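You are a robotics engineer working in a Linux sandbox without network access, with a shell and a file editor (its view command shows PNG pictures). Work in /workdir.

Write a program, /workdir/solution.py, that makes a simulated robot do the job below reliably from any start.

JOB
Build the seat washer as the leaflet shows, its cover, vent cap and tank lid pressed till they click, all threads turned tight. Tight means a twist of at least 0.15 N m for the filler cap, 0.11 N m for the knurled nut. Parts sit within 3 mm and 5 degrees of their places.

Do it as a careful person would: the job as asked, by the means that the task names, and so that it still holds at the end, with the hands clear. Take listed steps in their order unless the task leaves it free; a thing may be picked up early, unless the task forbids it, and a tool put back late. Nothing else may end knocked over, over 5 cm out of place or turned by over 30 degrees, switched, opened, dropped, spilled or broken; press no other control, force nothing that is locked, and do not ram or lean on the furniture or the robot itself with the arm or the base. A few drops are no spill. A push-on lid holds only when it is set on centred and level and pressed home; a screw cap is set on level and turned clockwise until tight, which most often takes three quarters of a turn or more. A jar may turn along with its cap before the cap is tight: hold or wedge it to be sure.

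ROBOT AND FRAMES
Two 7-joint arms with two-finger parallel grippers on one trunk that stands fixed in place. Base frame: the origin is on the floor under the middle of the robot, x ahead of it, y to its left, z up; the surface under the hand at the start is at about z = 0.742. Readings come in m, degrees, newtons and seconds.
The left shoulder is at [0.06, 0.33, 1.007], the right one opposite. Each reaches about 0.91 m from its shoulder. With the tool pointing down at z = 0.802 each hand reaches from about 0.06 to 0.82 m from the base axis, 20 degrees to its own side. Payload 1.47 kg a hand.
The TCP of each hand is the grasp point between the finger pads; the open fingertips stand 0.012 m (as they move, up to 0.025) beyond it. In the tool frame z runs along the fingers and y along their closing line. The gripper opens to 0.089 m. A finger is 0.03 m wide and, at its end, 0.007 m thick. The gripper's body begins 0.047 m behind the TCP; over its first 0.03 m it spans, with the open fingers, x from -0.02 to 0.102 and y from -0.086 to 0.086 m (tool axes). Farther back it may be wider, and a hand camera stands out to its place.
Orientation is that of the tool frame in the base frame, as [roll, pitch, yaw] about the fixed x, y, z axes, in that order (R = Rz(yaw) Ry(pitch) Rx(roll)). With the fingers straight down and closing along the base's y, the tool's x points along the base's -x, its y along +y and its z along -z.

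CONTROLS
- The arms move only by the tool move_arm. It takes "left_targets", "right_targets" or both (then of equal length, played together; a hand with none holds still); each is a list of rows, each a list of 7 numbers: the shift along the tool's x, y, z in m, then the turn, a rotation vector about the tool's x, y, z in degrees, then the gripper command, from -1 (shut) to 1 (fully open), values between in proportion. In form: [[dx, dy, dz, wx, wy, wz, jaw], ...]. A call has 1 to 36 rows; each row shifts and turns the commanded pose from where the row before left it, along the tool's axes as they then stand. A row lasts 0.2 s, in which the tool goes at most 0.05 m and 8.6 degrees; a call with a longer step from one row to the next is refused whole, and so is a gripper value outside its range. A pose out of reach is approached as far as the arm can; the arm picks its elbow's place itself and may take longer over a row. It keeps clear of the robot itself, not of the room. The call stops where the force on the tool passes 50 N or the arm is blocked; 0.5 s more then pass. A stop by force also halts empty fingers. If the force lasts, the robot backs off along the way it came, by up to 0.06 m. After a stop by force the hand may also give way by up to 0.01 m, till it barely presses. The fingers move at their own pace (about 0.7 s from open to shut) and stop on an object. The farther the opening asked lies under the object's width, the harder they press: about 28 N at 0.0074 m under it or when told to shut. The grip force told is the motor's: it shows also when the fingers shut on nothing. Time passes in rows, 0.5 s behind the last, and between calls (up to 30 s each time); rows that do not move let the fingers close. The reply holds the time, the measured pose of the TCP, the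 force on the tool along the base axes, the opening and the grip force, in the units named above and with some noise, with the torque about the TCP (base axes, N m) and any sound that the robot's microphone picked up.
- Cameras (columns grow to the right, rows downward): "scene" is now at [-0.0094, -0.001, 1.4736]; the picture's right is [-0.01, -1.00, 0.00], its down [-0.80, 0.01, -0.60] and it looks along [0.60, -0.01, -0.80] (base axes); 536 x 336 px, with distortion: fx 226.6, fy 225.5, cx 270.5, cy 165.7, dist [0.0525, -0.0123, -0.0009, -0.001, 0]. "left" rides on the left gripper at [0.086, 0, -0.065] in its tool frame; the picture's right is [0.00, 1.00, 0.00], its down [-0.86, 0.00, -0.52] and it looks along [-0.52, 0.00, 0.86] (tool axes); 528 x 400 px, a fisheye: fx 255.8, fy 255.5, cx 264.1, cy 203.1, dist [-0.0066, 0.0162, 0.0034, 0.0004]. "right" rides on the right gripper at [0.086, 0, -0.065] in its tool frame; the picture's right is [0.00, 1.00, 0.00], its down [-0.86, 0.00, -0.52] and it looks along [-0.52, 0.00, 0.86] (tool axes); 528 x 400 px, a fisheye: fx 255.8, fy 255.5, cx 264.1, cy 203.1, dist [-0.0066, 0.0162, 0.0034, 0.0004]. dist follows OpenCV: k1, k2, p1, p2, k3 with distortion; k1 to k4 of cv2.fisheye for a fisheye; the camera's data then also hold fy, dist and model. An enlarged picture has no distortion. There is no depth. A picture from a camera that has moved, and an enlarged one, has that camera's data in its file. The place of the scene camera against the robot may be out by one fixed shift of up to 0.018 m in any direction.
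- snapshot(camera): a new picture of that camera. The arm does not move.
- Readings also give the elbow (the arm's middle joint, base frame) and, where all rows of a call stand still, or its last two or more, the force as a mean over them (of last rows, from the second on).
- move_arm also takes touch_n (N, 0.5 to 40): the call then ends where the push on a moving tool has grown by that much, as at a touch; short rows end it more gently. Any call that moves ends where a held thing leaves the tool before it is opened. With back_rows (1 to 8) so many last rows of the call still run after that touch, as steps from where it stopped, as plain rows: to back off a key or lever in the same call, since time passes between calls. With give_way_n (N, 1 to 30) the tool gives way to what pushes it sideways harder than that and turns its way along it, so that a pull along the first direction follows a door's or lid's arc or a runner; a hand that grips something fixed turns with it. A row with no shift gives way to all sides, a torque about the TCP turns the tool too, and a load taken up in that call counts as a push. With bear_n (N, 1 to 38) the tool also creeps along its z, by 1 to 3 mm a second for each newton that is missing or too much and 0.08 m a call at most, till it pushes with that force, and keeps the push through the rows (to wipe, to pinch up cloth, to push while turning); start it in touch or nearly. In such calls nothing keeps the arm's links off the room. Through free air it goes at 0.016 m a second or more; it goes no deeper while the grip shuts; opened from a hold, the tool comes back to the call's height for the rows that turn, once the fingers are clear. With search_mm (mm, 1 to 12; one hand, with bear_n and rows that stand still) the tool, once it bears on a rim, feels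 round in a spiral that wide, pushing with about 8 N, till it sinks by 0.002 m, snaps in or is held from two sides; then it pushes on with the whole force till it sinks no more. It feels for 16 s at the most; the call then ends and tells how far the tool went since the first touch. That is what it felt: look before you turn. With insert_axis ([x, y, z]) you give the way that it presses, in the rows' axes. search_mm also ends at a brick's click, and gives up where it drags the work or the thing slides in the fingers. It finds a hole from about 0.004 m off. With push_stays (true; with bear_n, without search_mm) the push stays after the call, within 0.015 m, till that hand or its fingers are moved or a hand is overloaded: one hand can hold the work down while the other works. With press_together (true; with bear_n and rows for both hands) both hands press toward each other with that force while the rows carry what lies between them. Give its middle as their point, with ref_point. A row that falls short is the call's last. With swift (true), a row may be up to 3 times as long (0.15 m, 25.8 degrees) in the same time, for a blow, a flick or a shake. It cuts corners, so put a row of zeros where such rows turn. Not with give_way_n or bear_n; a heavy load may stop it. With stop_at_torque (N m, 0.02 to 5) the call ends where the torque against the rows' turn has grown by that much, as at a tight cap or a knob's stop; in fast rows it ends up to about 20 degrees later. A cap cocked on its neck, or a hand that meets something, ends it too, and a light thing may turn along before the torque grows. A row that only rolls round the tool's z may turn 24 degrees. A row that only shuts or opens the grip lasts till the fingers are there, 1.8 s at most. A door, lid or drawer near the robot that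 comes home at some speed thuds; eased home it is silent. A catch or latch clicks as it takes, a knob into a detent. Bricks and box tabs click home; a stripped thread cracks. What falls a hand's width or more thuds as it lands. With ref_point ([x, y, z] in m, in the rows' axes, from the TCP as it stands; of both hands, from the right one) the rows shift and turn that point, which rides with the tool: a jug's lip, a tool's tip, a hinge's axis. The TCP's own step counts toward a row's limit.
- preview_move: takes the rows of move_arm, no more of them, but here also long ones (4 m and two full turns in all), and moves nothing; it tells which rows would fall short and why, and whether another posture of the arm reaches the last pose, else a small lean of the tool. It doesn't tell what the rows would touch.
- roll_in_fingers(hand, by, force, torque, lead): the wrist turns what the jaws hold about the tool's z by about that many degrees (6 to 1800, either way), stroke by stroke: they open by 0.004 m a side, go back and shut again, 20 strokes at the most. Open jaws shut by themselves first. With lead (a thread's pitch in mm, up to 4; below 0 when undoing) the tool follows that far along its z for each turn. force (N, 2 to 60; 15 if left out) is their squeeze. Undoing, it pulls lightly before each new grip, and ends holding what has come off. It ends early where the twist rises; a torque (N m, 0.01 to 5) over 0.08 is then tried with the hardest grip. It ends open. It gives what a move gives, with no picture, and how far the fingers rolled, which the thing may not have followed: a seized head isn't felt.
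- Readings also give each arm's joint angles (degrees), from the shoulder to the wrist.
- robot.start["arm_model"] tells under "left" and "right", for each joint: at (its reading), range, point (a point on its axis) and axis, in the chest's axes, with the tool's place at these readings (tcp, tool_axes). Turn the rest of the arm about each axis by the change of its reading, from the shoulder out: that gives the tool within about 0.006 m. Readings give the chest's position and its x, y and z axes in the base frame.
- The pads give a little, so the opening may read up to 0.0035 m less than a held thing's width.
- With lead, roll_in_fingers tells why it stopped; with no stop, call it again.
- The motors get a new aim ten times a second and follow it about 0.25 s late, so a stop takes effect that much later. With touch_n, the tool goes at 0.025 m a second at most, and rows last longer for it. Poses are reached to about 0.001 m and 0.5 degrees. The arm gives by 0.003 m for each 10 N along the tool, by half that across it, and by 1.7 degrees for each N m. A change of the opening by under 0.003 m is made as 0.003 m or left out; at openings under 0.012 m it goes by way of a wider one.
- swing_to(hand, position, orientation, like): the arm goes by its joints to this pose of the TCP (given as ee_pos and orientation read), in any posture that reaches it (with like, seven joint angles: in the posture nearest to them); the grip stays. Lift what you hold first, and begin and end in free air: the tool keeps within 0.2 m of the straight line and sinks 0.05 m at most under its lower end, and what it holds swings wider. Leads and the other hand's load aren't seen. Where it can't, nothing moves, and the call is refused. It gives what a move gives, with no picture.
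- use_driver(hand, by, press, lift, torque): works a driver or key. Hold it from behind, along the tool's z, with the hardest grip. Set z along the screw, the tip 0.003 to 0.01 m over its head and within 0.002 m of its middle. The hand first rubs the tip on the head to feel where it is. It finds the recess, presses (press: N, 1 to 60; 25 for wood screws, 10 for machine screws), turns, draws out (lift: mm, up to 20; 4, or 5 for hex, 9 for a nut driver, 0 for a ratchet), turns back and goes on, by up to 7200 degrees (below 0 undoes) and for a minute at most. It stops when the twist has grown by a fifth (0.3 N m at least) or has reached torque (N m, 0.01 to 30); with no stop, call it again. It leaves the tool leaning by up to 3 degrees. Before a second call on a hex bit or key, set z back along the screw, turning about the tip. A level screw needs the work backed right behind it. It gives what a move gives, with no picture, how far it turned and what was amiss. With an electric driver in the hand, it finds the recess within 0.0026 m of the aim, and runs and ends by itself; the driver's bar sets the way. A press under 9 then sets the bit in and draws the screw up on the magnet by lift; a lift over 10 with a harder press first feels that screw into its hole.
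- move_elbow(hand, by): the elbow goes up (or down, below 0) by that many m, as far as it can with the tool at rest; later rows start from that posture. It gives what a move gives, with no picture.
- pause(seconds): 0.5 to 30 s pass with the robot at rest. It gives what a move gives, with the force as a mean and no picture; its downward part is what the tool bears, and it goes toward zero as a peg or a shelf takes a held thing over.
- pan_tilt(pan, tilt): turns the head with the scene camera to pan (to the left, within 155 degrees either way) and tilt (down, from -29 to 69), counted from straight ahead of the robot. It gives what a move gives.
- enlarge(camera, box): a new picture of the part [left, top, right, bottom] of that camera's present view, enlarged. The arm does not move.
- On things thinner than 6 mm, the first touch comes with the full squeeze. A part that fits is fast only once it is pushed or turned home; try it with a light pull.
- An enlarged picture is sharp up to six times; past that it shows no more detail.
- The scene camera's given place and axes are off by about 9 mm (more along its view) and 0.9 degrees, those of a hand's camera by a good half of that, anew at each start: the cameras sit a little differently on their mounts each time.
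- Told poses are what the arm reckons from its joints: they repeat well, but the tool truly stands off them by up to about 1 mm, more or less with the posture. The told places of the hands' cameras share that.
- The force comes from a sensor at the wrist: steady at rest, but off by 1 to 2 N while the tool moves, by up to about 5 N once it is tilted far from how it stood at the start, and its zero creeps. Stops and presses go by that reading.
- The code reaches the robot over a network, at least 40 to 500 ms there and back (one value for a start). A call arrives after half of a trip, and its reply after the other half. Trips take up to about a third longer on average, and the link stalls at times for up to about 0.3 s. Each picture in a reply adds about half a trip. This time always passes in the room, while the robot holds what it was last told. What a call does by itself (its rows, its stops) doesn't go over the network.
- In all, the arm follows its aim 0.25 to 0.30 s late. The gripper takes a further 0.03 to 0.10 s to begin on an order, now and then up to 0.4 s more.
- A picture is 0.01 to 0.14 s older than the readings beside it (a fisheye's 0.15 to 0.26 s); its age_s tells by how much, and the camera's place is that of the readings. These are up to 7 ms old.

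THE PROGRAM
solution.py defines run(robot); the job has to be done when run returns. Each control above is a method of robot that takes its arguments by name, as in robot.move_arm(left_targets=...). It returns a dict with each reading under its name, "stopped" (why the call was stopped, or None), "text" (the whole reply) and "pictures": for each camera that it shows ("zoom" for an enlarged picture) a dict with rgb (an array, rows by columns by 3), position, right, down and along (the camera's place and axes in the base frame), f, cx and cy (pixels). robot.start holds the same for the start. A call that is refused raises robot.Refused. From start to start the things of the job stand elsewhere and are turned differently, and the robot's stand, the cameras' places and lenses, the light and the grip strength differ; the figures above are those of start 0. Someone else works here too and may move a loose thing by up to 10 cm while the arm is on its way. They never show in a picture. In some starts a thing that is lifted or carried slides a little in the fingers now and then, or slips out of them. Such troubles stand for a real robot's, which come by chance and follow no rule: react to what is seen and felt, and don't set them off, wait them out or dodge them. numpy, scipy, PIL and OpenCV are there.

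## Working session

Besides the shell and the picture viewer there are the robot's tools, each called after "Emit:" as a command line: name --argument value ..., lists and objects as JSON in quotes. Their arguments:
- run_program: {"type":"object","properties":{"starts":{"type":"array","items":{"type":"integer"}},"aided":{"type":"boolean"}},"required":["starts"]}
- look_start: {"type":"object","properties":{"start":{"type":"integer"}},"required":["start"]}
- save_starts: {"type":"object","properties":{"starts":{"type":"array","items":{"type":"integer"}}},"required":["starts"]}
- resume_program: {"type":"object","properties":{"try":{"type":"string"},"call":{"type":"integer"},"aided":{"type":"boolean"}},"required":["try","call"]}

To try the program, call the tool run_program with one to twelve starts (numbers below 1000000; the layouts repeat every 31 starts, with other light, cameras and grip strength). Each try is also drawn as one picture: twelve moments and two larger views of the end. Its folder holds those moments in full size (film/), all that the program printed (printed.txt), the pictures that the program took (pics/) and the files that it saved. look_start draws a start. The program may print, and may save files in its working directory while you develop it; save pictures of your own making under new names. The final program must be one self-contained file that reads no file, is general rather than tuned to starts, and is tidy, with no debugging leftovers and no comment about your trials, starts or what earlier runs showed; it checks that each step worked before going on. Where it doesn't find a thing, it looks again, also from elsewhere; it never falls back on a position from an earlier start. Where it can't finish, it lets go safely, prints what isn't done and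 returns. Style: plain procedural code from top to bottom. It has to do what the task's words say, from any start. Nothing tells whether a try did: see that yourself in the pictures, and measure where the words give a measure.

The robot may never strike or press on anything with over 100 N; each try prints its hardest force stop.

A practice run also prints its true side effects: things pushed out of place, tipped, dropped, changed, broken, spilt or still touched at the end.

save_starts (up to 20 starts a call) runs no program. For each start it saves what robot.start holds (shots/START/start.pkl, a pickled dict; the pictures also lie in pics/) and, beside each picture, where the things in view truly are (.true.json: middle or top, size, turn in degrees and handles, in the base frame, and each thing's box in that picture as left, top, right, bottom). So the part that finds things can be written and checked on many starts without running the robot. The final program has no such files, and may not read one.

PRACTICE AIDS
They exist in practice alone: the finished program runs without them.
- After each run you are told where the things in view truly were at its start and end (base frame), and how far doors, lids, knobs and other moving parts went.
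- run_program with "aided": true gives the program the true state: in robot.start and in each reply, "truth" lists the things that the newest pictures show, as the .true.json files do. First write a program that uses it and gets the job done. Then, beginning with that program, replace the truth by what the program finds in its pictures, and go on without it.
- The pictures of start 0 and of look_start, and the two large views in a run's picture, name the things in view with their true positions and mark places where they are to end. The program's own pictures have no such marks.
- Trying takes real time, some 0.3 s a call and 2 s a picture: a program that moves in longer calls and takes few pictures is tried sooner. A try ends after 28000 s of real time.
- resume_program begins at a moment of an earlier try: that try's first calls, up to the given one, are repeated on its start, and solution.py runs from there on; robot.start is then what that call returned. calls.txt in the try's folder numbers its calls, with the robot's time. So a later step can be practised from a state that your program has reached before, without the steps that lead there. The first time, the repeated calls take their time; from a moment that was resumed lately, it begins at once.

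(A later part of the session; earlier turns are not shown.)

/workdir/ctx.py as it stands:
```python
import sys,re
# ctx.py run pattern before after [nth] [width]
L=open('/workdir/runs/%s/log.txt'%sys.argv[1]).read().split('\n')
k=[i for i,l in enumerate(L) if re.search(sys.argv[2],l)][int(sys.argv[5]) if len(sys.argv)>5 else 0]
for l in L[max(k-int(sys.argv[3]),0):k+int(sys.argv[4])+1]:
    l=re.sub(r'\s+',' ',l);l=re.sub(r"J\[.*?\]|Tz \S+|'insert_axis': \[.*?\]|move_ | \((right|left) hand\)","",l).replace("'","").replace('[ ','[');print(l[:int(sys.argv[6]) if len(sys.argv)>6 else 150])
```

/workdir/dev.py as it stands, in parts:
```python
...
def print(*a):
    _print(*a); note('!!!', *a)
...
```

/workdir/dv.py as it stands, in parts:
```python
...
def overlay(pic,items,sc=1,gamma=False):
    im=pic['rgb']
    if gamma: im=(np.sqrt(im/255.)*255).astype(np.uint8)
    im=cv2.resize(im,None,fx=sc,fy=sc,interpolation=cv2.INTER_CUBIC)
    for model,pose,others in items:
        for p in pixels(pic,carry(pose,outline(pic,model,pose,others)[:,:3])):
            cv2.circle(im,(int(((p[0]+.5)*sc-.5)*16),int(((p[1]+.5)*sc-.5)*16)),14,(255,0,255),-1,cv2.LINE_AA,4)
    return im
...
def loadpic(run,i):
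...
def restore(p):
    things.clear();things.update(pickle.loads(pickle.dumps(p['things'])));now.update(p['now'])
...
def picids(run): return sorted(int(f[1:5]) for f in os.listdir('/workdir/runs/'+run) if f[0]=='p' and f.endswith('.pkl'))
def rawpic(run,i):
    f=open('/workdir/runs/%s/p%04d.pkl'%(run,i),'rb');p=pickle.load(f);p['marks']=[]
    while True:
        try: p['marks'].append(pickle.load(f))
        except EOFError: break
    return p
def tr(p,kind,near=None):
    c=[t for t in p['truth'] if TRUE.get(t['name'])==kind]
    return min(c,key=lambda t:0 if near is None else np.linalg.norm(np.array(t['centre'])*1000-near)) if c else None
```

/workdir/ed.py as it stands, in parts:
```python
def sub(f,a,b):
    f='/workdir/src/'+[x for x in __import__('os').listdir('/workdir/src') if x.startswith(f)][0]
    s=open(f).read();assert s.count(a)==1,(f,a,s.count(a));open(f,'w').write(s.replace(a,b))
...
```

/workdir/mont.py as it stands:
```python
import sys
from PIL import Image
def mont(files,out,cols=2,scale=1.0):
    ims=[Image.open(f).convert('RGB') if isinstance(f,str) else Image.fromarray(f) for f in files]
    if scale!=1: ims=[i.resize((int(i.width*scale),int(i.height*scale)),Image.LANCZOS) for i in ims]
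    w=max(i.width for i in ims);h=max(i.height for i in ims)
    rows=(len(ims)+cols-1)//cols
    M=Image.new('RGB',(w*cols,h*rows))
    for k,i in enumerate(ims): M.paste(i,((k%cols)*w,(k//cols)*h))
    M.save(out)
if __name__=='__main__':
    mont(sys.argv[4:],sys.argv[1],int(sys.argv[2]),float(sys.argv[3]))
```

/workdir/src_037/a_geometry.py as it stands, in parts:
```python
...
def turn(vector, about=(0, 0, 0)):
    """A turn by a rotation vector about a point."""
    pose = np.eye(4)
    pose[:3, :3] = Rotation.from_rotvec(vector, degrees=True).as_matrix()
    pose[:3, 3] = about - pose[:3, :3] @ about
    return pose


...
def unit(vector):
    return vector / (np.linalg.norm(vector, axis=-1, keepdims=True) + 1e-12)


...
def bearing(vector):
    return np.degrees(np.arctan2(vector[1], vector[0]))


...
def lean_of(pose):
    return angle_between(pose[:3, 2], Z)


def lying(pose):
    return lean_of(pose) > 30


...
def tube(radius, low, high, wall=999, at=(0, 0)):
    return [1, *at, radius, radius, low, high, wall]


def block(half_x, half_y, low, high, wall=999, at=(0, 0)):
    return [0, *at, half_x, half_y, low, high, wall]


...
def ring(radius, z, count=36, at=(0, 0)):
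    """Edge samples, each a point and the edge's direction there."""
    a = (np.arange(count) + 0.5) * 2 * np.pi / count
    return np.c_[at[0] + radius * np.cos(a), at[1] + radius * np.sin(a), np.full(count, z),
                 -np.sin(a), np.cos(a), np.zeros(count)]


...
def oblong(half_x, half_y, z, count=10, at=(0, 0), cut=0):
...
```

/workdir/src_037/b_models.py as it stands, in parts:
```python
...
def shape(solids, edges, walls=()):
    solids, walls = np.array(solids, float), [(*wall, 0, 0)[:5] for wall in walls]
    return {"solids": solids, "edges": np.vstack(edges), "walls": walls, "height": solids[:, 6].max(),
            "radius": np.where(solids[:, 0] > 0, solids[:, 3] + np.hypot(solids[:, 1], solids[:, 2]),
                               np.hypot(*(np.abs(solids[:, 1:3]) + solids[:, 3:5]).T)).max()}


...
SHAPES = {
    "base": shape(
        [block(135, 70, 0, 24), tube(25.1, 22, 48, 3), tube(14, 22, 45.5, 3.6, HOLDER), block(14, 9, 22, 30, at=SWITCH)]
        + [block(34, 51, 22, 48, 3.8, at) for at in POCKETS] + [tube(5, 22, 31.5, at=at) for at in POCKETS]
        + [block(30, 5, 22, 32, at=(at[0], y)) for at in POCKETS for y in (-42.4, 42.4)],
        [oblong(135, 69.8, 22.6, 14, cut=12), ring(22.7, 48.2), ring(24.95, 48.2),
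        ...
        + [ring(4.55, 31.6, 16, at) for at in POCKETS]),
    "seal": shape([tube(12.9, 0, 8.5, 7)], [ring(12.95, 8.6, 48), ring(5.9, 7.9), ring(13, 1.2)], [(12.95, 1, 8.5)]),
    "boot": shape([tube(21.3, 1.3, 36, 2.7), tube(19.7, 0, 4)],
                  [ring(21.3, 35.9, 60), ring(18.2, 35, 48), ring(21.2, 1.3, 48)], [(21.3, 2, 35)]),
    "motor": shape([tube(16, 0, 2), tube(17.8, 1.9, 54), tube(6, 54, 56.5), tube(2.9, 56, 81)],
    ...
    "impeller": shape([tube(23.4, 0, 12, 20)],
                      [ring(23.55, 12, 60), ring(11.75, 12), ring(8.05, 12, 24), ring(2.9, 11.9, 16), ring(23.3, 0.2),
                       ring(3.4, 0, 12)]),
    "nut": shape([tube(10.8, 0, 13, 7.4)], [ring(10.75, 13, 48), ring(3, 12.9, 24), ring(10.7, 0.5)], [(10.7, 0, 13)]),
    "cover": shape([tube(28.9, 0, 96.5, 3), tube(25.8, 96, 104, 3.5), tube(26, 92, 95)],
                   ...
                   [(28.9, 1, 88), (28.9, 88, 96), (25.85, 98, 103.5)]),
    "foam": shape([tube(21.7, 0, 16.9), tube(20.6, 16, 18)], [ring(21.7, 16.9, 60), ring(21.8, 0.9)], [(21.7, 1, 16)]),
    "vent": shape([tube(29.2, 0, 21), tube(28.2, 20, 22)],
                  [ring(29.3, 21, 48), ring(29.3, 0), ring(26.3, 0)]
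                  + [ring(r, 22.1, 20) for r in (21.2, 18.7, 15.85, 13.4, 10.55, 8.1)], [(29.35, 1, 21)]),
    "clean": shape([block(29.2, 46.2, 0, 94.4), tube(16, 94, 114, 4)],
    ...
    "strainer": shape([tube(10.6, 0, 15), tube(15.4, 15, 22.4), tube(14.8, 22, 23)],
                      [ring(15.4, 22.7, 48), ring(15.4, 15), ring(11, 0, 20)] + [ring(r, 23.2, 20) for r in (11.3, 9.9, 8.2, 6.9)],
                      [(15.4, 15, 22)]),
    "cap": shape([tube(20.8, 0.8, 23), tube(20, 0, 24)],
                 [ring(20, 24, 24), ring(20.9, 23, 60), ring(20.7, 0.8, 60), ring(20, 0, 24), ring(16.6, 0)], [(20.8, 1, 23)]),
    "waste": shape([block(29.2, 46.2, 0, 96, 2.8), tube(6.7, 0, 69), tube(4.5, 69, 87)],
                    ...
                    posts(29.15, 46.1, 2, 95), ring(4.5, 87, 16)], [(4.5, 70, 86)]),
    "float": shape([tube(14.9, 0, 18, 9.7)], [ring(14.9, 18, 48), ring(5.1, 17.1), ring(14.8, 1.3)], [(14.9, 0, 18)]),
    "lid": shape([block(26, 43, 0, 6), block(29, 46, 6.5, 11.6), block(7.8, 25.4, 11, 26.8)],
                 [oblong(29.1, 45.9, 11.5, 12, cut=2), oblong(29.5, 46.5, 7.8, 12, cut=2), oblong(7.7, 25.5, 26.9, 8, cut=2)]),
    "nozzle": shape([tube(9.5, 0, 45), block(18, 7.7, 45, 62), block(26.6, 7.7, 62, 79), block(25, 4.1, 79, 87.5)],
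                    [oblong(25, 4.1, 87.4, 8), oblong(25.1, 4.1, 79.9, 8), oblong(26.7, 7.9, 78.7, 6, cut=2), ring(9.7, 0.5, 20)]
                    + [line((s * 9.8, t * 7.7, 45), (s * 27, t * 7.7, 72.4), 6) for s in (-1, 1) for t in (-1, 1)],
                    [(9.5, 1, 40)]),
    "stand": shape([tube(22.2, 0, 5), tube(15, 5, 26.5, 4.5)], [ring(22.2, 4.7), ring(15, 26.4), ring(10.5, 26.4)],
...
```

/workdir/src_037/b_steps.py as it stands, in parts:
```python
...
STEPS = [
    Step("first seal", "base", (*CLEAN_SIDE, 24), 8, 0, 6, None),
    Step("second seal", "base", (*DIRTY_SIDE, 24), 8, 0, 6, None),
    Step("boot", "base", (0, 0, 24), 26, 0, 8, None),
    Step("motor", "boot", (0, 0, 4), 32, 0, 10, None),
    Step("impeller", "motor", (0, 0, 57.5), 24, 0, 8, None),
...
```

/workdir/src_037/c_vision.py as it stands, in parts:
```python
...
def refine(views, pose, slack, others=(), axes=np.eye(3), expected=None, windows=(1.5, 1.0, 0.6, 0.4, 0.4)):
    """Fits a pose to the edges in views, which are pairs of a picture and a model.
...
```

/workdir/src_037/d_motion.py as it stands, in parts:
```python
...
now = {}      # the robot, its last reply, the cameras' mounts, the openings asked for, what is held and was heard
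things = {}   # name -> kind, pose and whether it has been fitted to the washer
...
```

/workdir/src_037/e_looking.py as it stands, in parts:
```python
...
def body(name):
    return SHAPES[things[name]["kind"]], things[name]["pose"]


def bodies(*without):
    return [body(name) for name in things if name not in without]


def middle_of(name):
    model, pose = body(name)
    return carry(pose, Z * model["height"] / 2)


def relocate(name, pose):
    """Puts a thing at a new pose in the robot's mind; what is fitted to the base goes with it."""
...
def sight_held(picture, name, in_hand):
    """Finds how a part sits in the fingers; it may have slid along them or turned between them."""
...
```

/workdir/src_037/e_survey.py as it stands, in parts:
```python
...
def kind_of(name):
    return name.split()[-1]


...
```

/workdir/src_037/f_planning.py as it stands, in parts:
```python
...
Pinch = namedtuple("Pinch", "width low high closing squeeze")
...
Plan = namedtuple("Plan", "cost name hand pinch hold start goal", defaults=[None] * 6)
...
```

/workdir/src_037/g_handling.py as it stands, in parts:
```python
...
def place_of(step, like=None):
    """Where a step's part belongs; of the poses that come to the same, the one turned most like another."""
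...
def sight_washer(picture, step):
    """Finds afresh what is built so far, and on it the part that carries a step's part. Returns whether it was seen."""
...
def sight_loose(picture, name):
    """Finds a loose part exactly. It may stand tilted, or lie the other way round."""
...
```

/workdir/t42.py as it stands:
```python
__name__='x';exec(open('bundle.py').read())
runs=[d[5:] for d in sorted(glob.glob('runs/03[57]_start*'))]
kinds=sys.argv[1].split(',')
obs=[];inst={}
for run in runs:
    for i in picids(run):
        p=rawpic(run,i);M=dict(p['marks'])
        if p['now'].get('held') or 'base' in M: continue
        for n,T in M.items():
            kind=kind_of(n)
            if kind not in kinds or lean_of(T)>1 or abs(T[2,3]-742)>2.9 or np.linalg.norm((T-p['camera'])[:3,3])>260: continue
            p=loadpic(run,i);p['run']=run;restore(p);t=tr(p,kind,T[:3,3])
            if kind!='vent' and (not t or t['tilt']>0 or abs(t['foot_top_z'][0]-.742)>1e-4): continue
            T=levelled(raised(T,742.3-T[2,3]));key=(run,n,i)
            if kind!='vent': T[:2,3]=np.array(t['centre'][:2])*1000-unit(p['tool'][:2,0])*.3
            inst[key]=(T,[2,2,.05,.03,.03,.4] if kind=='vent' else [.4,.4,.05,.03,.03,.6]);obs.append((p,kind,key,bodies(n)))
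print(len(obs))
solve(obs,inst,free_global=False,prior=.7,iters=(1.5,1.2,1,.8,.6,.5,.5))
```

View /workdir/v.png

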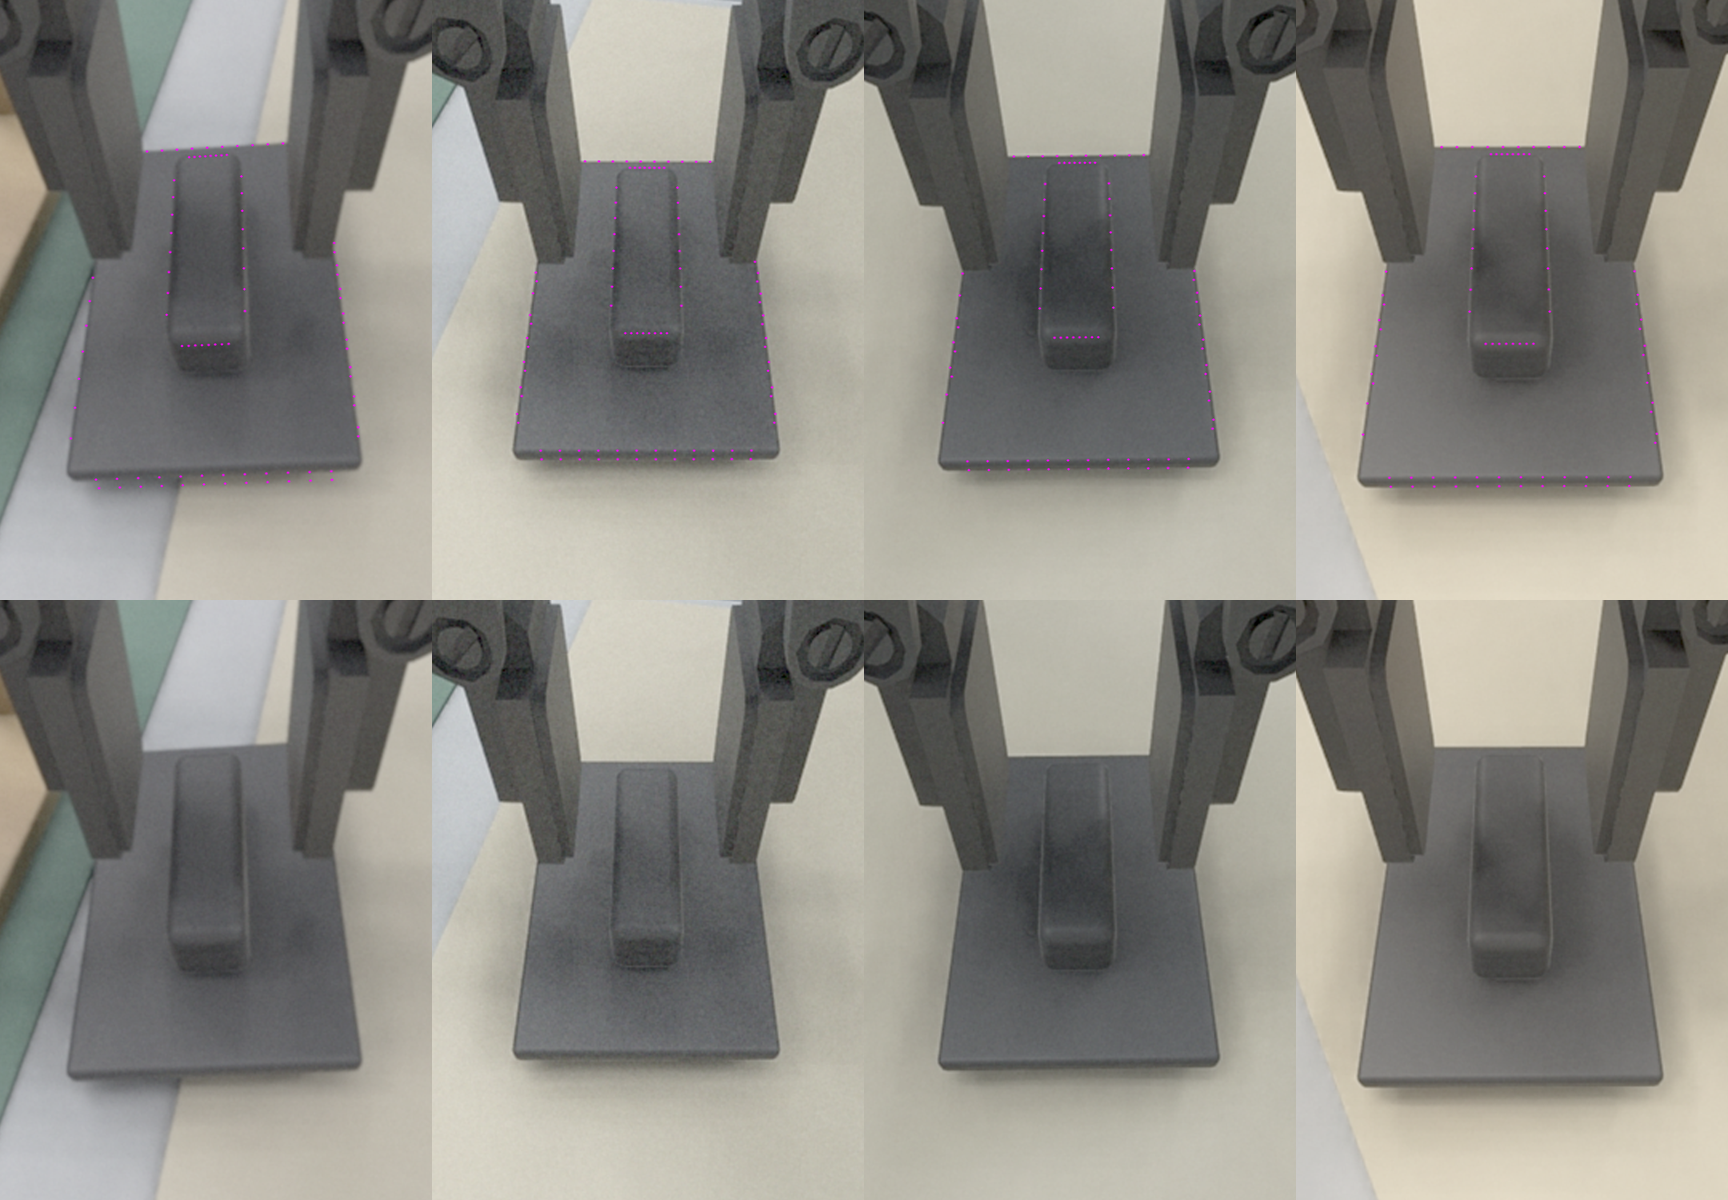

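```bash
cd /workdir && export OMP_NUM_THREADS=1 && cat ed.py && python3 - <<'E'
exec(open('ed.py').read())
sub('b_m','''[ring(21.3, 35.9, 60), ring(18.2, 35, 48), ring(21.2, 1.3, 48)], [(21.3, 2, 35)]),''','''[ring(21.4, 35.85, 60), ring(18.2, 34.9, 48), ring(21.4, 1.35, 48)], [(21.4, 2, 35)]),''')
sub('b_m','''[ring(23.55, 12, 60), ring(11.75, 12), ring(8.05, 12, 24), ring(2.9, 11.9, 16), ring(23.3, 0.2),
                       ring(3.4, 0, 12)]),''','''[ring(23.55, 12, 60), ring(11.9, 11.4), ring(8.1, 12, 24), ring(3.4, 11.6, 16), ring(23.55, 0.6),
                       ring(3.6, 0, 12)]),''')
sub('b_m','''[ring(10.75, 13, 48), ring(3, 12.9, 24), ring(10.7, 0.5)], [(10.7, 0, 13)]),''','''[ring(10.9, 13, 48), ring(3.4, 12.6, 24), ring(10.85, 0.4)], [(10.8, 0, 13)]),''')
sub('b_m','''shape([tube(21.7, 0, 16.9), tube(20.6, 16, 18)], [ring(21.7, 16.9, 60), ring(21.8, 0.9)], [(21.7, 1, 16)]),''','''shape([tube(21.9, 0, 16.8), tube(20.6, 16, 18)], [ring(22, 16.8, 60), ring(22, 1.2)], [(22, 1, 16)]),''')
sub('b_m','''shape([tube(29.2, 0, 21), tube(28.2, 20, 22)],
                  [ring(29.3, 21, 48), ring(29.3, 0), ring(26.3, 0)]
                  + [ring(r, 22.1, 20) for r in (21.2, 18.7, 15.85, 13.4, 10.55, 8.1)], [(29.35, 1, 21)]),''','''shape([tube(29.4, 0, 22), tube(28.3, 21, 23)],
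                  [ring(29.5, 22, 48), ring(29.5, 0), ring(26.3, 0)]
                  + [ring(r, 23.15, 20) for r in (21.3, 18.8, 15.95, 13.5, 10.6, 8.2)], [(29.55, 1, 22)]),''')
sub('b_m','''[ring(15.4, 22.7, 48), ring(15.4, 15), ring(11, 0, 20)] + [ring(r, 23.2, 20) for r in (11.3, 9.9, 8.2, 6.9)],''','''[ring(15.5, 22.4, 48), ring(15.5, 15), ring(10.9, 0, 20)] + [ring(r, 23.2, 20) for r in (11, 9.8, 8.25, 7.05)],''')
sub('b_m','''[ring(20, 24, 24), ring(20.9, 23, 60), ring(20.7, 0.8, 60), ring(20, 0, 24), ring(16.6, 0)], [(20.8, 1, 23)]),''','''[ring(19.8, 24, 24), ring(20.95, 22.7, 60), ring(20.8, 0.6, 60), ring(20, 0, 24), ring(16.6, 0)], [(20.9, 1, 23)]),''')
sub('b_m','''[ring(14.9, 18, 48), ring(5.1, 17.1), ring(14.8, 1.3)], [(14.9, 0, 18)]),''','''[ring(15, 17.85, 48), ring(5.2, 16.9), ring(15, 1.2)], [(15, 0, 18)]),''')
sub('b_m','''shape([block(26, 43, 0, 6), block(29, 46, 6.5, 11.6), block(7.8, 25.4, 11, 26.8)],
                 [oblong(29.1, 45.9, 11.5, 12, cut=2), oblong(29.5, 46.5, 7.8, 12, cut=2), oblong(7.7, 25.5, 26.9, 8, cut=2)]),''','''shape([block(26, 43, 0, 7), block(29, 45.6, 7, 11.3), block(7.6, 25.4, 11, 26.4)],
                 [oblong(29.6, 46.6, 10.4, 18, cut=2), oblong(7.6, 25.4, 26.4, 8, cut=2), oblong(8, 26, 12, 6, cut=2)]),''')
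sub('b_m','''[oblong(25, 4.1, 87.4, 8), oblong(25.1, 4.1, 79.9, 8), oblong(26.7, 7.9, 78.7, 6, cut=2), ring(9.7, 0.5, 20)]''','''[oblong(25, 4, 87.7, 8), oblong(25.2, 4.3, 80.5, 8), oblong(26.9, 7.8, 78.1, 6, cut=2), ring(9.75, 0.5, 20)]''')
sub('b_m','''[(9.5, 1, 40)]),''','''[(9.7, 1, 40)]),''')
E
(python3 t42.py foam,nut,float,strainer,vent > o1.txt &) ; python3 t42.py lid,nozzle,seal,clean,waste > o2.txt; sleep 5; grep -v median o1.txt o2.txt | cut -d: -f2-
```

```text
def sub(f,a,b):
    f='/workdir/src/'+[x for x in __import__('os').listdir('/workdir/src') if x.startswith(f)][0]
    s=open(f).read();assert s.count(a)==1,(f,a,s.count(a));open(f,'w').write(s.replace(a,b))
def redef(f,name,new):
    import re
    f='/workdir/src/'+[x for x in __import__('os').listdir('/workdir/src') if x.startswith(f)][0]
    s=open(f).read();m=re.search(r'^def %s\(.*?(?=^\S|\Z)'%name,s,re.S|re.M);assert m,name
    tail=m.group(0)[len(m.group(0).rstrip('\n')):]
    open(f,'w').write(s[:m.start()]+(new.strip('\n')+tail if new else '')+s[m.end():])
97
global [0.0, -0.0, 0.0, -0.0, 0.0, -0.0, 0.0] [0.0, 0.0, 0.0, 0.0, 0.0, 0.0, 0.0]

 float ring (15, 17.85) found 0.93: 15.00(0.03) 17.78(0.21) 
 float ring (5.2, 16.9) found 0.97: 5.21(0.01) 16.81(0.21) 
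 float ring (15, 1.2) found 0.92: 14.97(0.03) 1.15(0.24) 
 float wall (15, 0, 18) found 0.94: 14.97(0.03) 
 strainer ring (15.5, 22.4) found 0.92: 15.52(0.03) 22.26(0.19) 
 strainer ring (15.5, 15) found 0.90: 15.54(0.03) 14.83(0.20) 
 strainer ring (10.9, 0) found 0.71: 10.91(0.08) 0.70(0.29) 
 strainer ring (11, 23.2) found 0.97: 11.02(0.02) 23.09(0.18) 
 strainer ring (9.8, 23.2) found 0.97: 9.82(0.02) 23.07(0.18) 
 strainer ring (8.25, 23.2) found 0.96: 8.26(0.02) 23.08(0.18) 
 strainer ring (7.05, 23.2) found 0.97: 7.06(0.01) 23.07(0.18) 
 strainer wall (15.4, 15, 22) found 0.85: 15.35(0.03) 
 foam ring (22, 16.8) found 0.95: 21.97(0.04) 16.74(0.20) 
 foam ring (22, 1.2) found 0.89: 21.97(0.04) 1.10(0.23) 
 foam wall (22, 1, 16) found 0.96: 21.98(0.04) 
 nut ring (10.9, 13) found 0.98: 10.87(0.02) 12.86(0.19) 
 nut ring (3.4, 12.6) found 0.88: 3.47(0.01) 12.64(0.19) 
 nut ring (10.85, 0.4) found 0.90: 10.85(0.02) 0.39(0.21) 
 nut wall (10.8, 0, 13) found 0.90: 10.76(0.02) 
 vent ring (29.5, 22) found 0.91: 29.42(0.07) 21.98(0.22) 
 vent ring (29.5, 0) found 0.72: 29.45(0.08) -0.89(0.28) 
 vent ring (26.3, 0) found 0.00: 26.30(0.70) 0.00(0.70) 
 vent ring (21.3, 23.15) found 0.95: 21.09(0.05) 23.38(0.21) 
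 vent ring (18.8, 23.15) found 0.95: 18.80(0.05) 23.40(0.21) 
 vent ring (15.95, 23.15) found 0.95: 15.82(0.04) 23.38(0.21) 
 vent ring (13.5, 23.15) found 0.95: 13.53(0.04) 23.40(0.21) 
 vent ring (10.6, 23.15) found 0.95: 10.54(0.03) 23.38(0.21) 
 vent ring (8.2, 23.15) found 0.95: 8.26(0.02) 23.40(0.21) 
 vent wall (29.55, 1, 22) found 0.92: 29.52(0.08) 
148
global [-0.0, -0.0, -0.0, 0.0, 0.0, -0.0, 0.0] [0.0, 0.0, 0.0, 0.0, 0.0, 0.0, 0.0]

 waste oblong (29.2, 46.2, 95.9) found 0.88: 29.20(0.05) 46.21(0.08) 95.74(0.19) 
 waste oblong (26.3, 43.4, 96) found 0.71: 26.19(0.05) 43.41(0.07) 95.87(0.19) 
 waste oblong (29.1, 46.1, 0.5) found 0.87: 28.66(0.12) 45.98(0.12) -0.41(0.46) 
 waste posts (29.15, 46.1) found 0.91: 29.16(0.06) 46.10(0.09) 
 waste ring (4.5, 87) found 0.77: 4.57(0.02) 86.78(0.21) 
 waste wall (4.5, 70, 86) found 0.72: 4.65(0.02) 
 nozzle oblong (25, 4, 87.7) found 0.96: 25.05(0.04) 4.00(0.02) 87.72(0.16) 
 nozzle oblong (25.2, 4.3, 80.5) found 0.80: 25.30(0.04) 4.40(0.03) 80.60(0.17) 
 nozzle oblong (26.9, 7.8, 78.1) found 0.79: 27.05(0.05) 7.76(0.03) 77.81(0.18) 
 nozzle ring (9.75, 0.5) found 0.93: 9.76(0.04) 0.40(0.29) 
 nozzle wall (9.7, 1, 40) found 0.88: 9.72(0.02) 
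 lid oblong (29.6, 46.6, 10.4) found 0.96: 29.30(0.05) 46.67(0.08) 10.05(0.22) 
 lid oblong (7.6, 25.4, 26.4) found 0.95: 7.54(0.02) 25.45(0.05) 26.23(0.20) 
 lid oblong (8, 26, 12) found 0.82: 8.18(0.03) 26.96(0.09) 13.66(0.25) 
 seal ring (12.95, 8.6) found 0.98: 12.99(0.01) 8.36(0.13) 
 seal ring (5.9, 7.9) found 0.99: 5.92(0.01) 7.57(0.13) 
 seal ring (13, 1.2) found 0.94: 12.99(0.02) 0.70(0.14) 
 seal wall (12.95, 1, 8.5) found 1.00: 13.00(0.02) 
 clean oblong (29.2, 46.15, 94.1) found 0.87: 29.14(0.04) 46.38(0.07) 93.96(0.19) 
 clean oblong (29, 46.15, 1.2) found 1.00: 29.32(0.12) 46.44(0.11) 1.45(0.48) 
 clean posts (29, 45.7) found 0.81: 28.31(0.06) 46.14(0.08) 
 clean ring (16.05, 114.2) found 0.93: 15.99(0.02) 113.96(0.17) 
 clean ring (12, 113.2) found 0.83: 11.92(0.02) 112.86(0.17) 
 clean ring (16.1, 96.8) found 0.93: 16.16(0.03) 96.64(0.19) 
 clean wall (16.1, 97, 114) found 0.97: 16.17(0.03) 
```

```bash
cd /workdir && export OMP_NUM_THREADS=1 && python3 - <<'E'
exec(open('ed.py').read())
sub('b_m','[ring(r, 23.15, 20) for r in (21.3, 18.8, 15.95, 13.5, 10.6, 8.2)]','[ring(r, 23.4, 20) for r in (21.1, 18.8, 15.8, 13.5, 10.55, 8.25)]')
sub('b_m','[oblong(29.6, 46.6, 10.4, 18, cut=2), oblong(7.6, 25.4, 26.4, 8, cut=2), oblong(8, 26, 12, 6, cut=2)]','[oblong(29.35, 46.65, 10.1, 18, cut=2), oblong(7.55, 25.45, 26.3, 8, cut=2), oblong(8.2, 26.35, 12, 6, cut=2)]')
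sub('b_m','block(29, 45.6, 7, 11.3), block(7.6, 25.4, 11, 26.4)','block(29, 45.6, 7, 11.1), block(7.6, 25.4, 11, 26.3)')
sub('b_m','[ring(12.95, 8.6, 48), ring(5.9, 7.9), ring(13, 1.2)], [(12.95, 1, 8.5)]','[ring(13, 8.4, 48), ring(5.9, 7.6), ring(13, 0.7)], [(13, 1, 8.4)]')
E
cat > t44.py <<'E'
# replay: loose sight + held sight with the present models, against the truth
exec(open('dv.py').read())
import collections
D=collections.defaultdict(list);Lo=collections.defaultdict(list)
kinds=sys.argv[1].split(',')
for d in sorted(glob.glob('runs/03[57]_start*')):
    run=d[5:];done=set();corr={}
    for i in picids(run):
        p=rawpic(run,i);h=p['now'].get('held');M=dict(p['marks'])
        if not h and 'base' not in M and len(M)==1:
            name=list(M)[0];kind=kind_of(name)
            if kind not in kinds or lying(M[name]): continue
            p=loadpic(run,i);restore(p)
            try: sight_loose(p,name)
            except Trouble: continue
            corr[name]=things[name]['pose'][:3,3]-M[name][:3,3];done.discard(name)
            tp=tr(p,kind,middle_of(name));fx=unit(p['tool'][:3,0]*(1,1,0));fy=np.cross(fx,Z)
            e=np.array(tp['centre'])*1000-middle_of(name) if tp and kind!='vent' else np.zeros(3)
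            if things[name]['pose'][2,3]<746: Lo[kind].append((e@fx,e@fy,things[name]['pose'][2,3]-742,lean_of(things[name]['pose'])))
            if np.abs(e[:2]).max()>1.8: print('  loose',run,i,name,e.round(1))
        if not h or 'base' not in M or h[1] not in M or h[1] in done or h[1] not in corr: continue
        name=h[1];done.add(name);step=[s for s in STEPS if s.name==name][0];p=loadpic(run,i);restore(p)
        now['held']=Plan(*h)._replace(pinch=Pinch(*h[3]))
        ih=now['in hand'].copy();c=np.array([corr[name]@unit(h[5][:3,:3]@h[4][:3,k]) for k in range(3)])*(1,0,1);ih[:3,3]+=c
        things[name]['pose']=p['tool']@ih
        sight_washer(p,step);share=sight_held(p,name,ih)
        kind=kind_of(name);tp=tr(p,kind,middle_of(name));tq=tr(p,step.parent)
        if not tp or not tq: continue
        seat=place_of(step)
        tseat=np.array(tq['centre'])*1000
        if step.parent=='base': tseat=tseat+turn(Z*bearing(things['base']['pose'][:3,0]))[:3,:3]@np.array([*step.place[:2],0])
        ep=np.array(tp['centre'])*1000-middle_of(name);e=ep-(tseat-(seat[:3,3] if step.parent=='base' else middle_of(step.parent)))
        fx=unit(p['tool'][:3,0]*(1,1,0));fy=np.cross(fx,Z)
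        D[kind].append((e@fx,e@fy,ep[2],ep@fx,(ep-e)@fx,share))
        if np.abs(e[:2]).max()>1.8: print('  held',run,i,name,e.round(1),round(share,2))
for k,v in Lo.items():
    v=np.array(v);print('loose %-9s'%k,len(v),'median',np.median(v,0).round(2),'sd',v.std(0).round(2))
for k,v in D.items():
    v=np.array(v);print('held %-9s'%k,len(v),'median',np.median(v,0).round(2),'sd',v.std(0).round(2))
E
(python3 t44.py foam,nut,float,strainer,vent,lid,nozzle,cap > o1.txt 2>&1 &) ; python3 t44.py seal,boot,motor,impeller,clean,waste,cover > o2.txt 2>&1; sleep 20; cat o1.txt o2.txt
```

```text
  held 035_start36 462 waste [0.8 4.5 6.7] 0.86
loose seal      73 median [ 0.48 -0.17  0.25  0.1 ] sd [0.44 0.46 0.37 0.05]
loose boot      22 median [ 0.48 -0.    0.29  0.18] sd [0.54 0.4  0.51 0.1 ]
loose motor     29 median [ 0.45 -0.29 -0.06  0.25] sd [0.39 0.39 0.34 0.07]
loose impeller  20 median [ 0.42 -0.32  0.33  0.12] sd [0.33 0.49 0.33 0.06]
loose cover     3 median [ 0.06 -0.35  0.51  0.09] sd [0.22 0.26 0.03 0.06]
loose clean     22 median [ 0.45 -0.28  0.17  0.16] sd [0.41 0.37 0.33 0.41]
loose waste     18 median [ 0.03 -0.12  0.25  0.22] sd [0.5  0.48 0.43 0.13]
held seal      53 median [ 0.05  0.06 -0.61  0.31  0.38  0.93] sd [0.62 0.39 0.6  0.53 0.36 0.11]
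held boot      20 median [-0.02 -0.14 -0.39  0.23  0.36  0.88] sd [0.46 0.38 0.56 0.35 0.44 0.05]
held motor     27 median [0.02 0.   0.17 0.72 0.83 0.91] sd [0.56 0.46 0.67 0.47 0.53 0.04]
held impeller  21 median [-0.05 -0.03 -0.19  0.66  0.79  0.81] sd [0.61 0.33 0.46 0.41 0.52 0.05]
held cover     3 median [-0.32 -0.4  -0.22  0.45  0.6   0.72] sd [0.28 0.14 0.14 0.25 0.24 0.03]
held clean     18 median [ 0.22 -0.07 -0.13  0.75  0.46  0.87] sd [0.51 0.44 0.27 0.55 0.58 0.03]
held waste     17 median [ 0.47 -0.12 -0.14  0.43 -0.05  0.89] sd [0.61 1.1  0.52 0.42 0.6  0.05]
```

```bash
cd /workdir && sleep 30; cat o1.txt; python3 ctx.py 035_start36 '^#462' 8 22 0 170
```

```text
  held 035_start13 529 nozzle [ 2.2  0.1 -0.1] 0.89
  loose 035_start32 608 nozzle [-2.2  0.9 -0.8]
  held 035_start39 516 lid [ 2.6 -0.   0.7] 0.85
  held 037_start33 513 nozzle [ 2.9 -0.  -0. ] 0.85
  held 037_start35 691 lid [  0.    2.  -15.9] 0.86
  loose 037_start38 482 lid [2.  0.9 1.3]
  held 037_start38 488 lid [2.1 0.2 0.2] 0.89
  held 037_start38 515 nozzle [ 2.1 -0.7 -0.1] 0.83
loose nut       23 median [ 0.68 -0.37  0.04  0.08] sd [0.3  0.47 0.39 0.03]
loose foam      20 median [ 0.48 -0.16  0.19  0.14] sd [0.43 0.37 0.38 0.09]
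loose vent      18 median [0.   0.   0.27 0.17] sd [0.   0.   0.29 0.09]
loose strainer  18 median [ 0.2  -0.23  0.47  0.05] sd [0.42 0.34 0.27 0.06]
loose cap       18 median [0.37 0.07 0.46 0.11] sd [0.41 0.44 0.34 2.43]
loose float     17 median [ 0.31 -0.29  0.19  0.12] sd [0.47 0.39 0.42 1.78]
loose lid       18 median [ 0.43 -0.21  0.22  0.29] sd [0.69 0.47 0.36 0.68]
loose nozzle    17 median [ 0.13 -0.32  0.73  0.22] sd [0.46 0.37 0.26 0.12]
held nut       19 median [-0.33  0.22  0.29  0.87  1.28  0.89] sd [0.63 0.48 0.48 0.38 0.72 0.06]
held foam      21 median [-0.01 -0.31 -0.49  0.33  0.33  0.91] sd [0.5  0.34 0.79 0.55 0.53 0.06]
held strainer  18 median [-0.22  0.05 -0.53  0.24  0.58  0.87] sd [0.57 0.43 0.31 0.3  0.53 0.03]
held cap       18 median [-0.44 -0.1  -0.47  0.33  0.82  0.86] sd [0.72 0.42 0.4  0.25 0.75 0.07]
held float     17 median [ 0.32 -0.12 -0.39  0.57  0.36  0.94] sd [0.39 0.32 0.42 0.48 0.54 0.06]
held lid       24 median [ 0.06 -0.3   0.77  0.39  0.25  0.88] sd [0.91 0.69 0.58 0.63 0.56 0.03]
held nozzle    17 median [ 0.5  -0.03  0.19  0.73  0.2   0.7 ] sd [0.98 0.43 0.55 0.87 0.49 0.09]
held vent      1 median [ 0.59  0.04 -0.37  0.36 -0.23  0.94] sd [0. 0. 0. 0. 0. 0.]
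#456 picture right
 sight waste 0.78 d[-1.09 0.2 0.41] r[0.11 0.05 -0.01] [809.5 -368.26 742.41] tilt 0.1 yaw 2.7
 true-minus-mine waste [-0.5 1.4 -0.4] true [0.809, -0.367, 0.79] tilt 0 yaw -177.0
#457 938s R 10 {touch_n: 5} [805.1, -370.0, 841.4] F [0.0, 0.4, 0.6]  g 23.1 0.0  
#458 940s R 5 [805.1, -369.9, 841.5] F [0.0, 1.1, 0.4]  g 8.8 27.8 
#459 942s R 5 [805.6, -369.9, 872.1] F [0.0, 0.6, -0.7]  g 8.8 27.9 
#460 945s R 11 [777.1, -189.6, 1009.0] F [0.0, 0.6, -0.8]  g 8.8 27.8  
#461 950s R 24 {touch_n: 5} [777.0, -189.1, 898.8] F [0.1, 0.6, -0.6]  g 8.8 27.7  
#462 picture right
 washer 0.87 54 d[0.3 -0.66 0.49] r[0.07 -0.03 -0.06] [688.68 -182.57 742.49] tilt 0.1 yaw -3.7
 held waste 0.86 d[0.58 0.06 -0.16] r[0.11 0.38 0.25]
 true-minus-mine waste [0. 1.1 -1. ] true [0.782, -0.187, 0.847] tilt 0 yaw 176.0
#463 952s R 3 [777.1, -189.0, 892.1] F [0.0, 0.6, -0.7]  g 8.8 28.1 
#464 954s R 6 {touch_n: 3} [777.7, -189.2, 874.5] F [0.0, 0.2, 0.6]  g 8.8 28.1 stopped in row 6: TOUCH 
#465 956s R 6 {bear_n: 10, } [778.2, -189.2, 874.4] F [-2.7, -0.7, 8.7]  g 8.8 28.0 
 pressed waste [d[1.25 0.17 0.41] r[0.03 -0.53 -0.26]]
#466 958s R 3 [778.0, -189.2, 874.5] F [0.2, 0.4, 0.2]  g 17.2 0.0 
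#467 959s R 5 [777.9, -188.7, 897.2] F [0.3, 0.6, 0.4]  g 17.2 0.1 
#468 picture right
 washer 0.61 94 d[0.05 -0.94 0.28] r[-0.13 0.03 -0.13] [688.72 -183.51 742.28] tilt 0.1 yaw -3.8
 sight waste 0.81 d[-0.17 1.24 0.51] r[0.21 0.14 0.28] [782.36 -188.48 775.46] tilt 0.2 yaw -3.6
 askew waste 0 [782.36 -188.48 775.46] tilt 0.2 yaw -3.6
 seated waste 0.81 d[-0.17 1.24 0.51] r[0.21 0.14 0.28]
 true-minus-mine waste [-0.5 0.5 -0.5] true [0.782, -0.188, 0.823] tilt 0 yaw 176.0
=== checkpoint float call 468
#469 964s R 5 [777.9, -188.8, 992.5] F [0.1, 0.6, 0.3]  g 17.2 0.1 
PLAN float final 20 right pinch 29.8 tilt 12 from [481. -353. 742.] roll 4 to [783. -189. 841.] roll -16
#470 966s swing R 0 [482.1, -354.3, 992.5] F [-0.2, 0.4, 0.1]  g 17.2 0.1  
#471 968s R 3 [482.9, -353.0, 992.5] F [-0.1, 0.5, 0.3]  g 44.0 0.1 
#472 picture right
#473 970s R 5 [482.1, -353.4, 872.2] F [0.2, 0.4, 0.2]  g 44.0 0.1 
```

```bash
cd /workdir && cat > t45.py <<'E'
exec(open('dv.py').read())
DEBUG=True
p=loadpic('035_start36',462);restore(p);h=now['held'];now['held']=Plan(*h)._replace(pinch=Pinch(*h[3]))
things['waste']['pose']=p['tool']@now['in hand'];b0=things['base']['pose']
print(sight_washer(p,STEPS[12]),tr(p,'base'))
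names=['base']+[s.name for s in STEPS[:12]]
mont([overlay(p,[(*body(n),bodies(n)) for n in names],2,True)[::-1,::-1]],'v.png',1,1)
E
python3 t45.py
```

```text
   washer 0.58 76 d[ 0.39  2.24 -0.89] r[ 0.04  0.07 -0.05] [ 688.77 -179.66  741.11] tilt 0.1 yaw -3.7
True {'name': 'washer base', 'centre': [0.688, -0.183, 0.766], 'size': [0.27, 0.14, 0.048], 'yaw': -4.0, 'tilt': 0, 'foot_top_z': [0.742, 0.79]}
```

View /workdir/v.png

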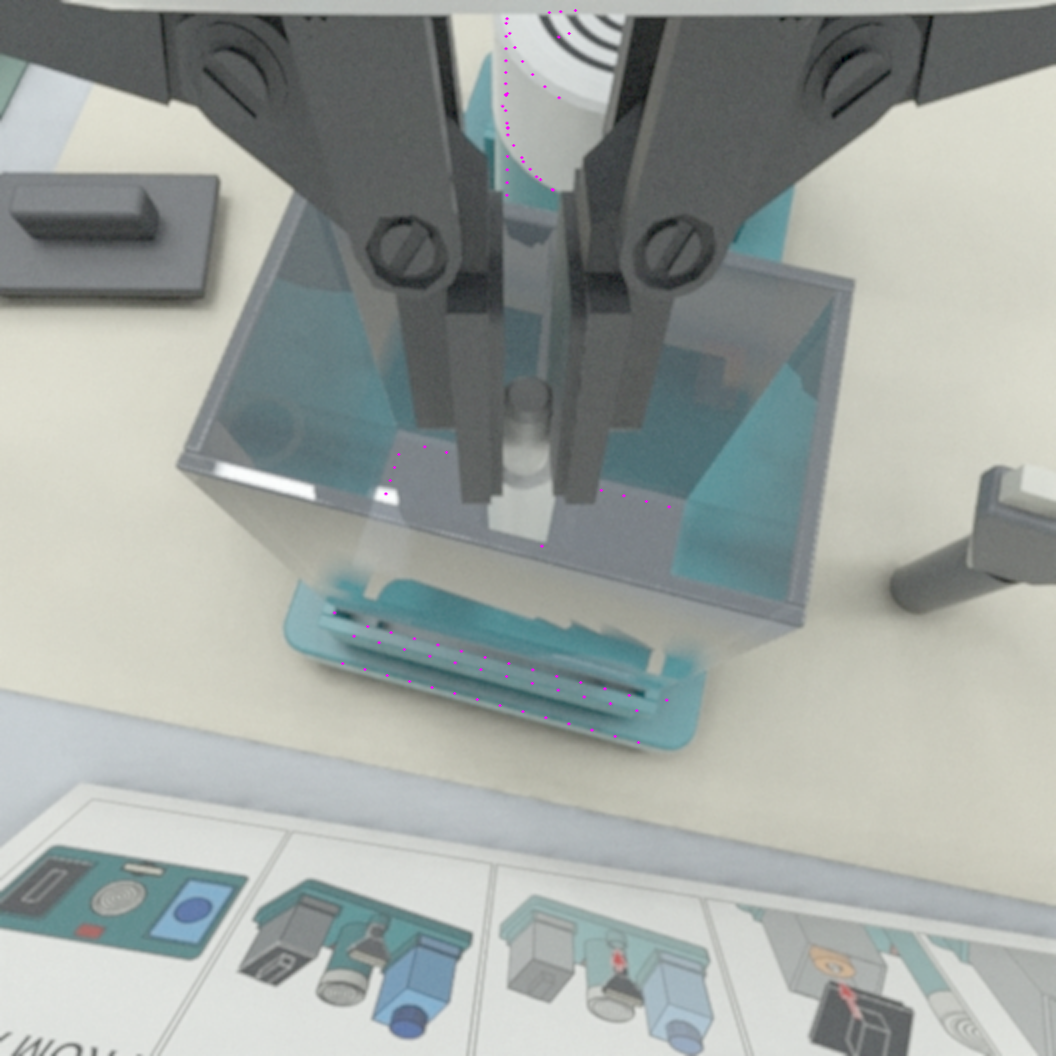

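```bash
cd /workdir && export OMP_NUM_THREADS=1 && cat > t46.py <<'E'
exec(open('dv.py').read())
import collections
D=collections.defaultdict(list)
for d in sorted(glob.glob('runs/037_start*'))[int(sys.argv[1])::2]:
    run=d[5:]
    for i in picids(run):
        p=rawpic(run,i);M=dict(p['marks'])
        if 'base' not in M: continue
        p=loadpic(run,i);restore(p);h=now['held']
        if h: things[h[1]]['pose']=p['tool']@now['in hand']
        relocate('base',M['base']);b,sh,c=refine([(p,SHAPES['base'])],M['base'],(1,1,1,.15,.15,.4),bodies('base'))
        if c<120 or sh<.7: continue
        relocate('base',b)
        fit=[s for s in STEPS if things[s.name]['fitted']]
        for s in fit: things[s.name]['pose']=place_of(s,things[s.name]['pose'])
        for s in fit[:-1]:
            T=things[s.name]['pose'];f,sh,c=refine([(p,body(s.name)[0])],T,(1.5,1.5,1.5,.3,.3,.5),bodies(s.name),windows=(2,1.5,1,.6,.4))
            if c>70 and sh>.75: D[s.name].append(np.r_[(f-T)[:3,3]@b[:3,:3],sh])
for k,v in D.items():
    v=np.array(v);print('%-12s'%k,len(v),'median',np.median(v,0).round(2),'sd',v.std(0).round(2))
E
(python3 t46.py 0 > o1.txt 2>&1 &) ; python3 t46.py 1 > o2.txt 2>&1; sleep 8; cat o1.txt o2.txt
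```

```text
first seal   93 median [0.19 0.26 1.6  0.84] sd [0.34 0.22 0.85 0.04]
impeller     18 median [0.1  0.27 1.2  0.89] sd [0.64 0.93 0.63 0.03]
second seal  63 median [ 0.1  -0.13  0.82  0.84] sd [0.3  0.31 0.45 0.04]
boot         4 median [-0.11 -0.03 -0.45  0.85] sd [0.12 0.25 0.09 0.05]
cover        10 median [0.02 0.45 0.15 0.86] sd [0.18 0.23 0.99 0.02]
vent         7 median [ 0.09  0.01 -0.36  0.9 ] sd [0.38 0.3  0.56 0.04]
first seal   86 median [0.27 0.26 1.98 0.81] sd [0.29 0.32 0.7  0.04]
second seal  72 median [-0.04 -0.14  1.19  0.86] sd [0.41 0.36 0.56 0.04]
boot         4 median [-0.21 -0.06 -0.26  0.78] sd [0.25 1.71 3.4  0.02]
impeller     19 median [-0.14  0.31  1.01  0.9 ] sd [0.58 0.84 0.42 0.03]
cover        16 median [-0.2   0.19 -0.15  0.8 ] sd [0.18 0.35 0.66 0.04]
vent         12 median [ 0.21 -0.1  -0.94  0.96] sd [0.26 0.33 0.15 0.03]
```

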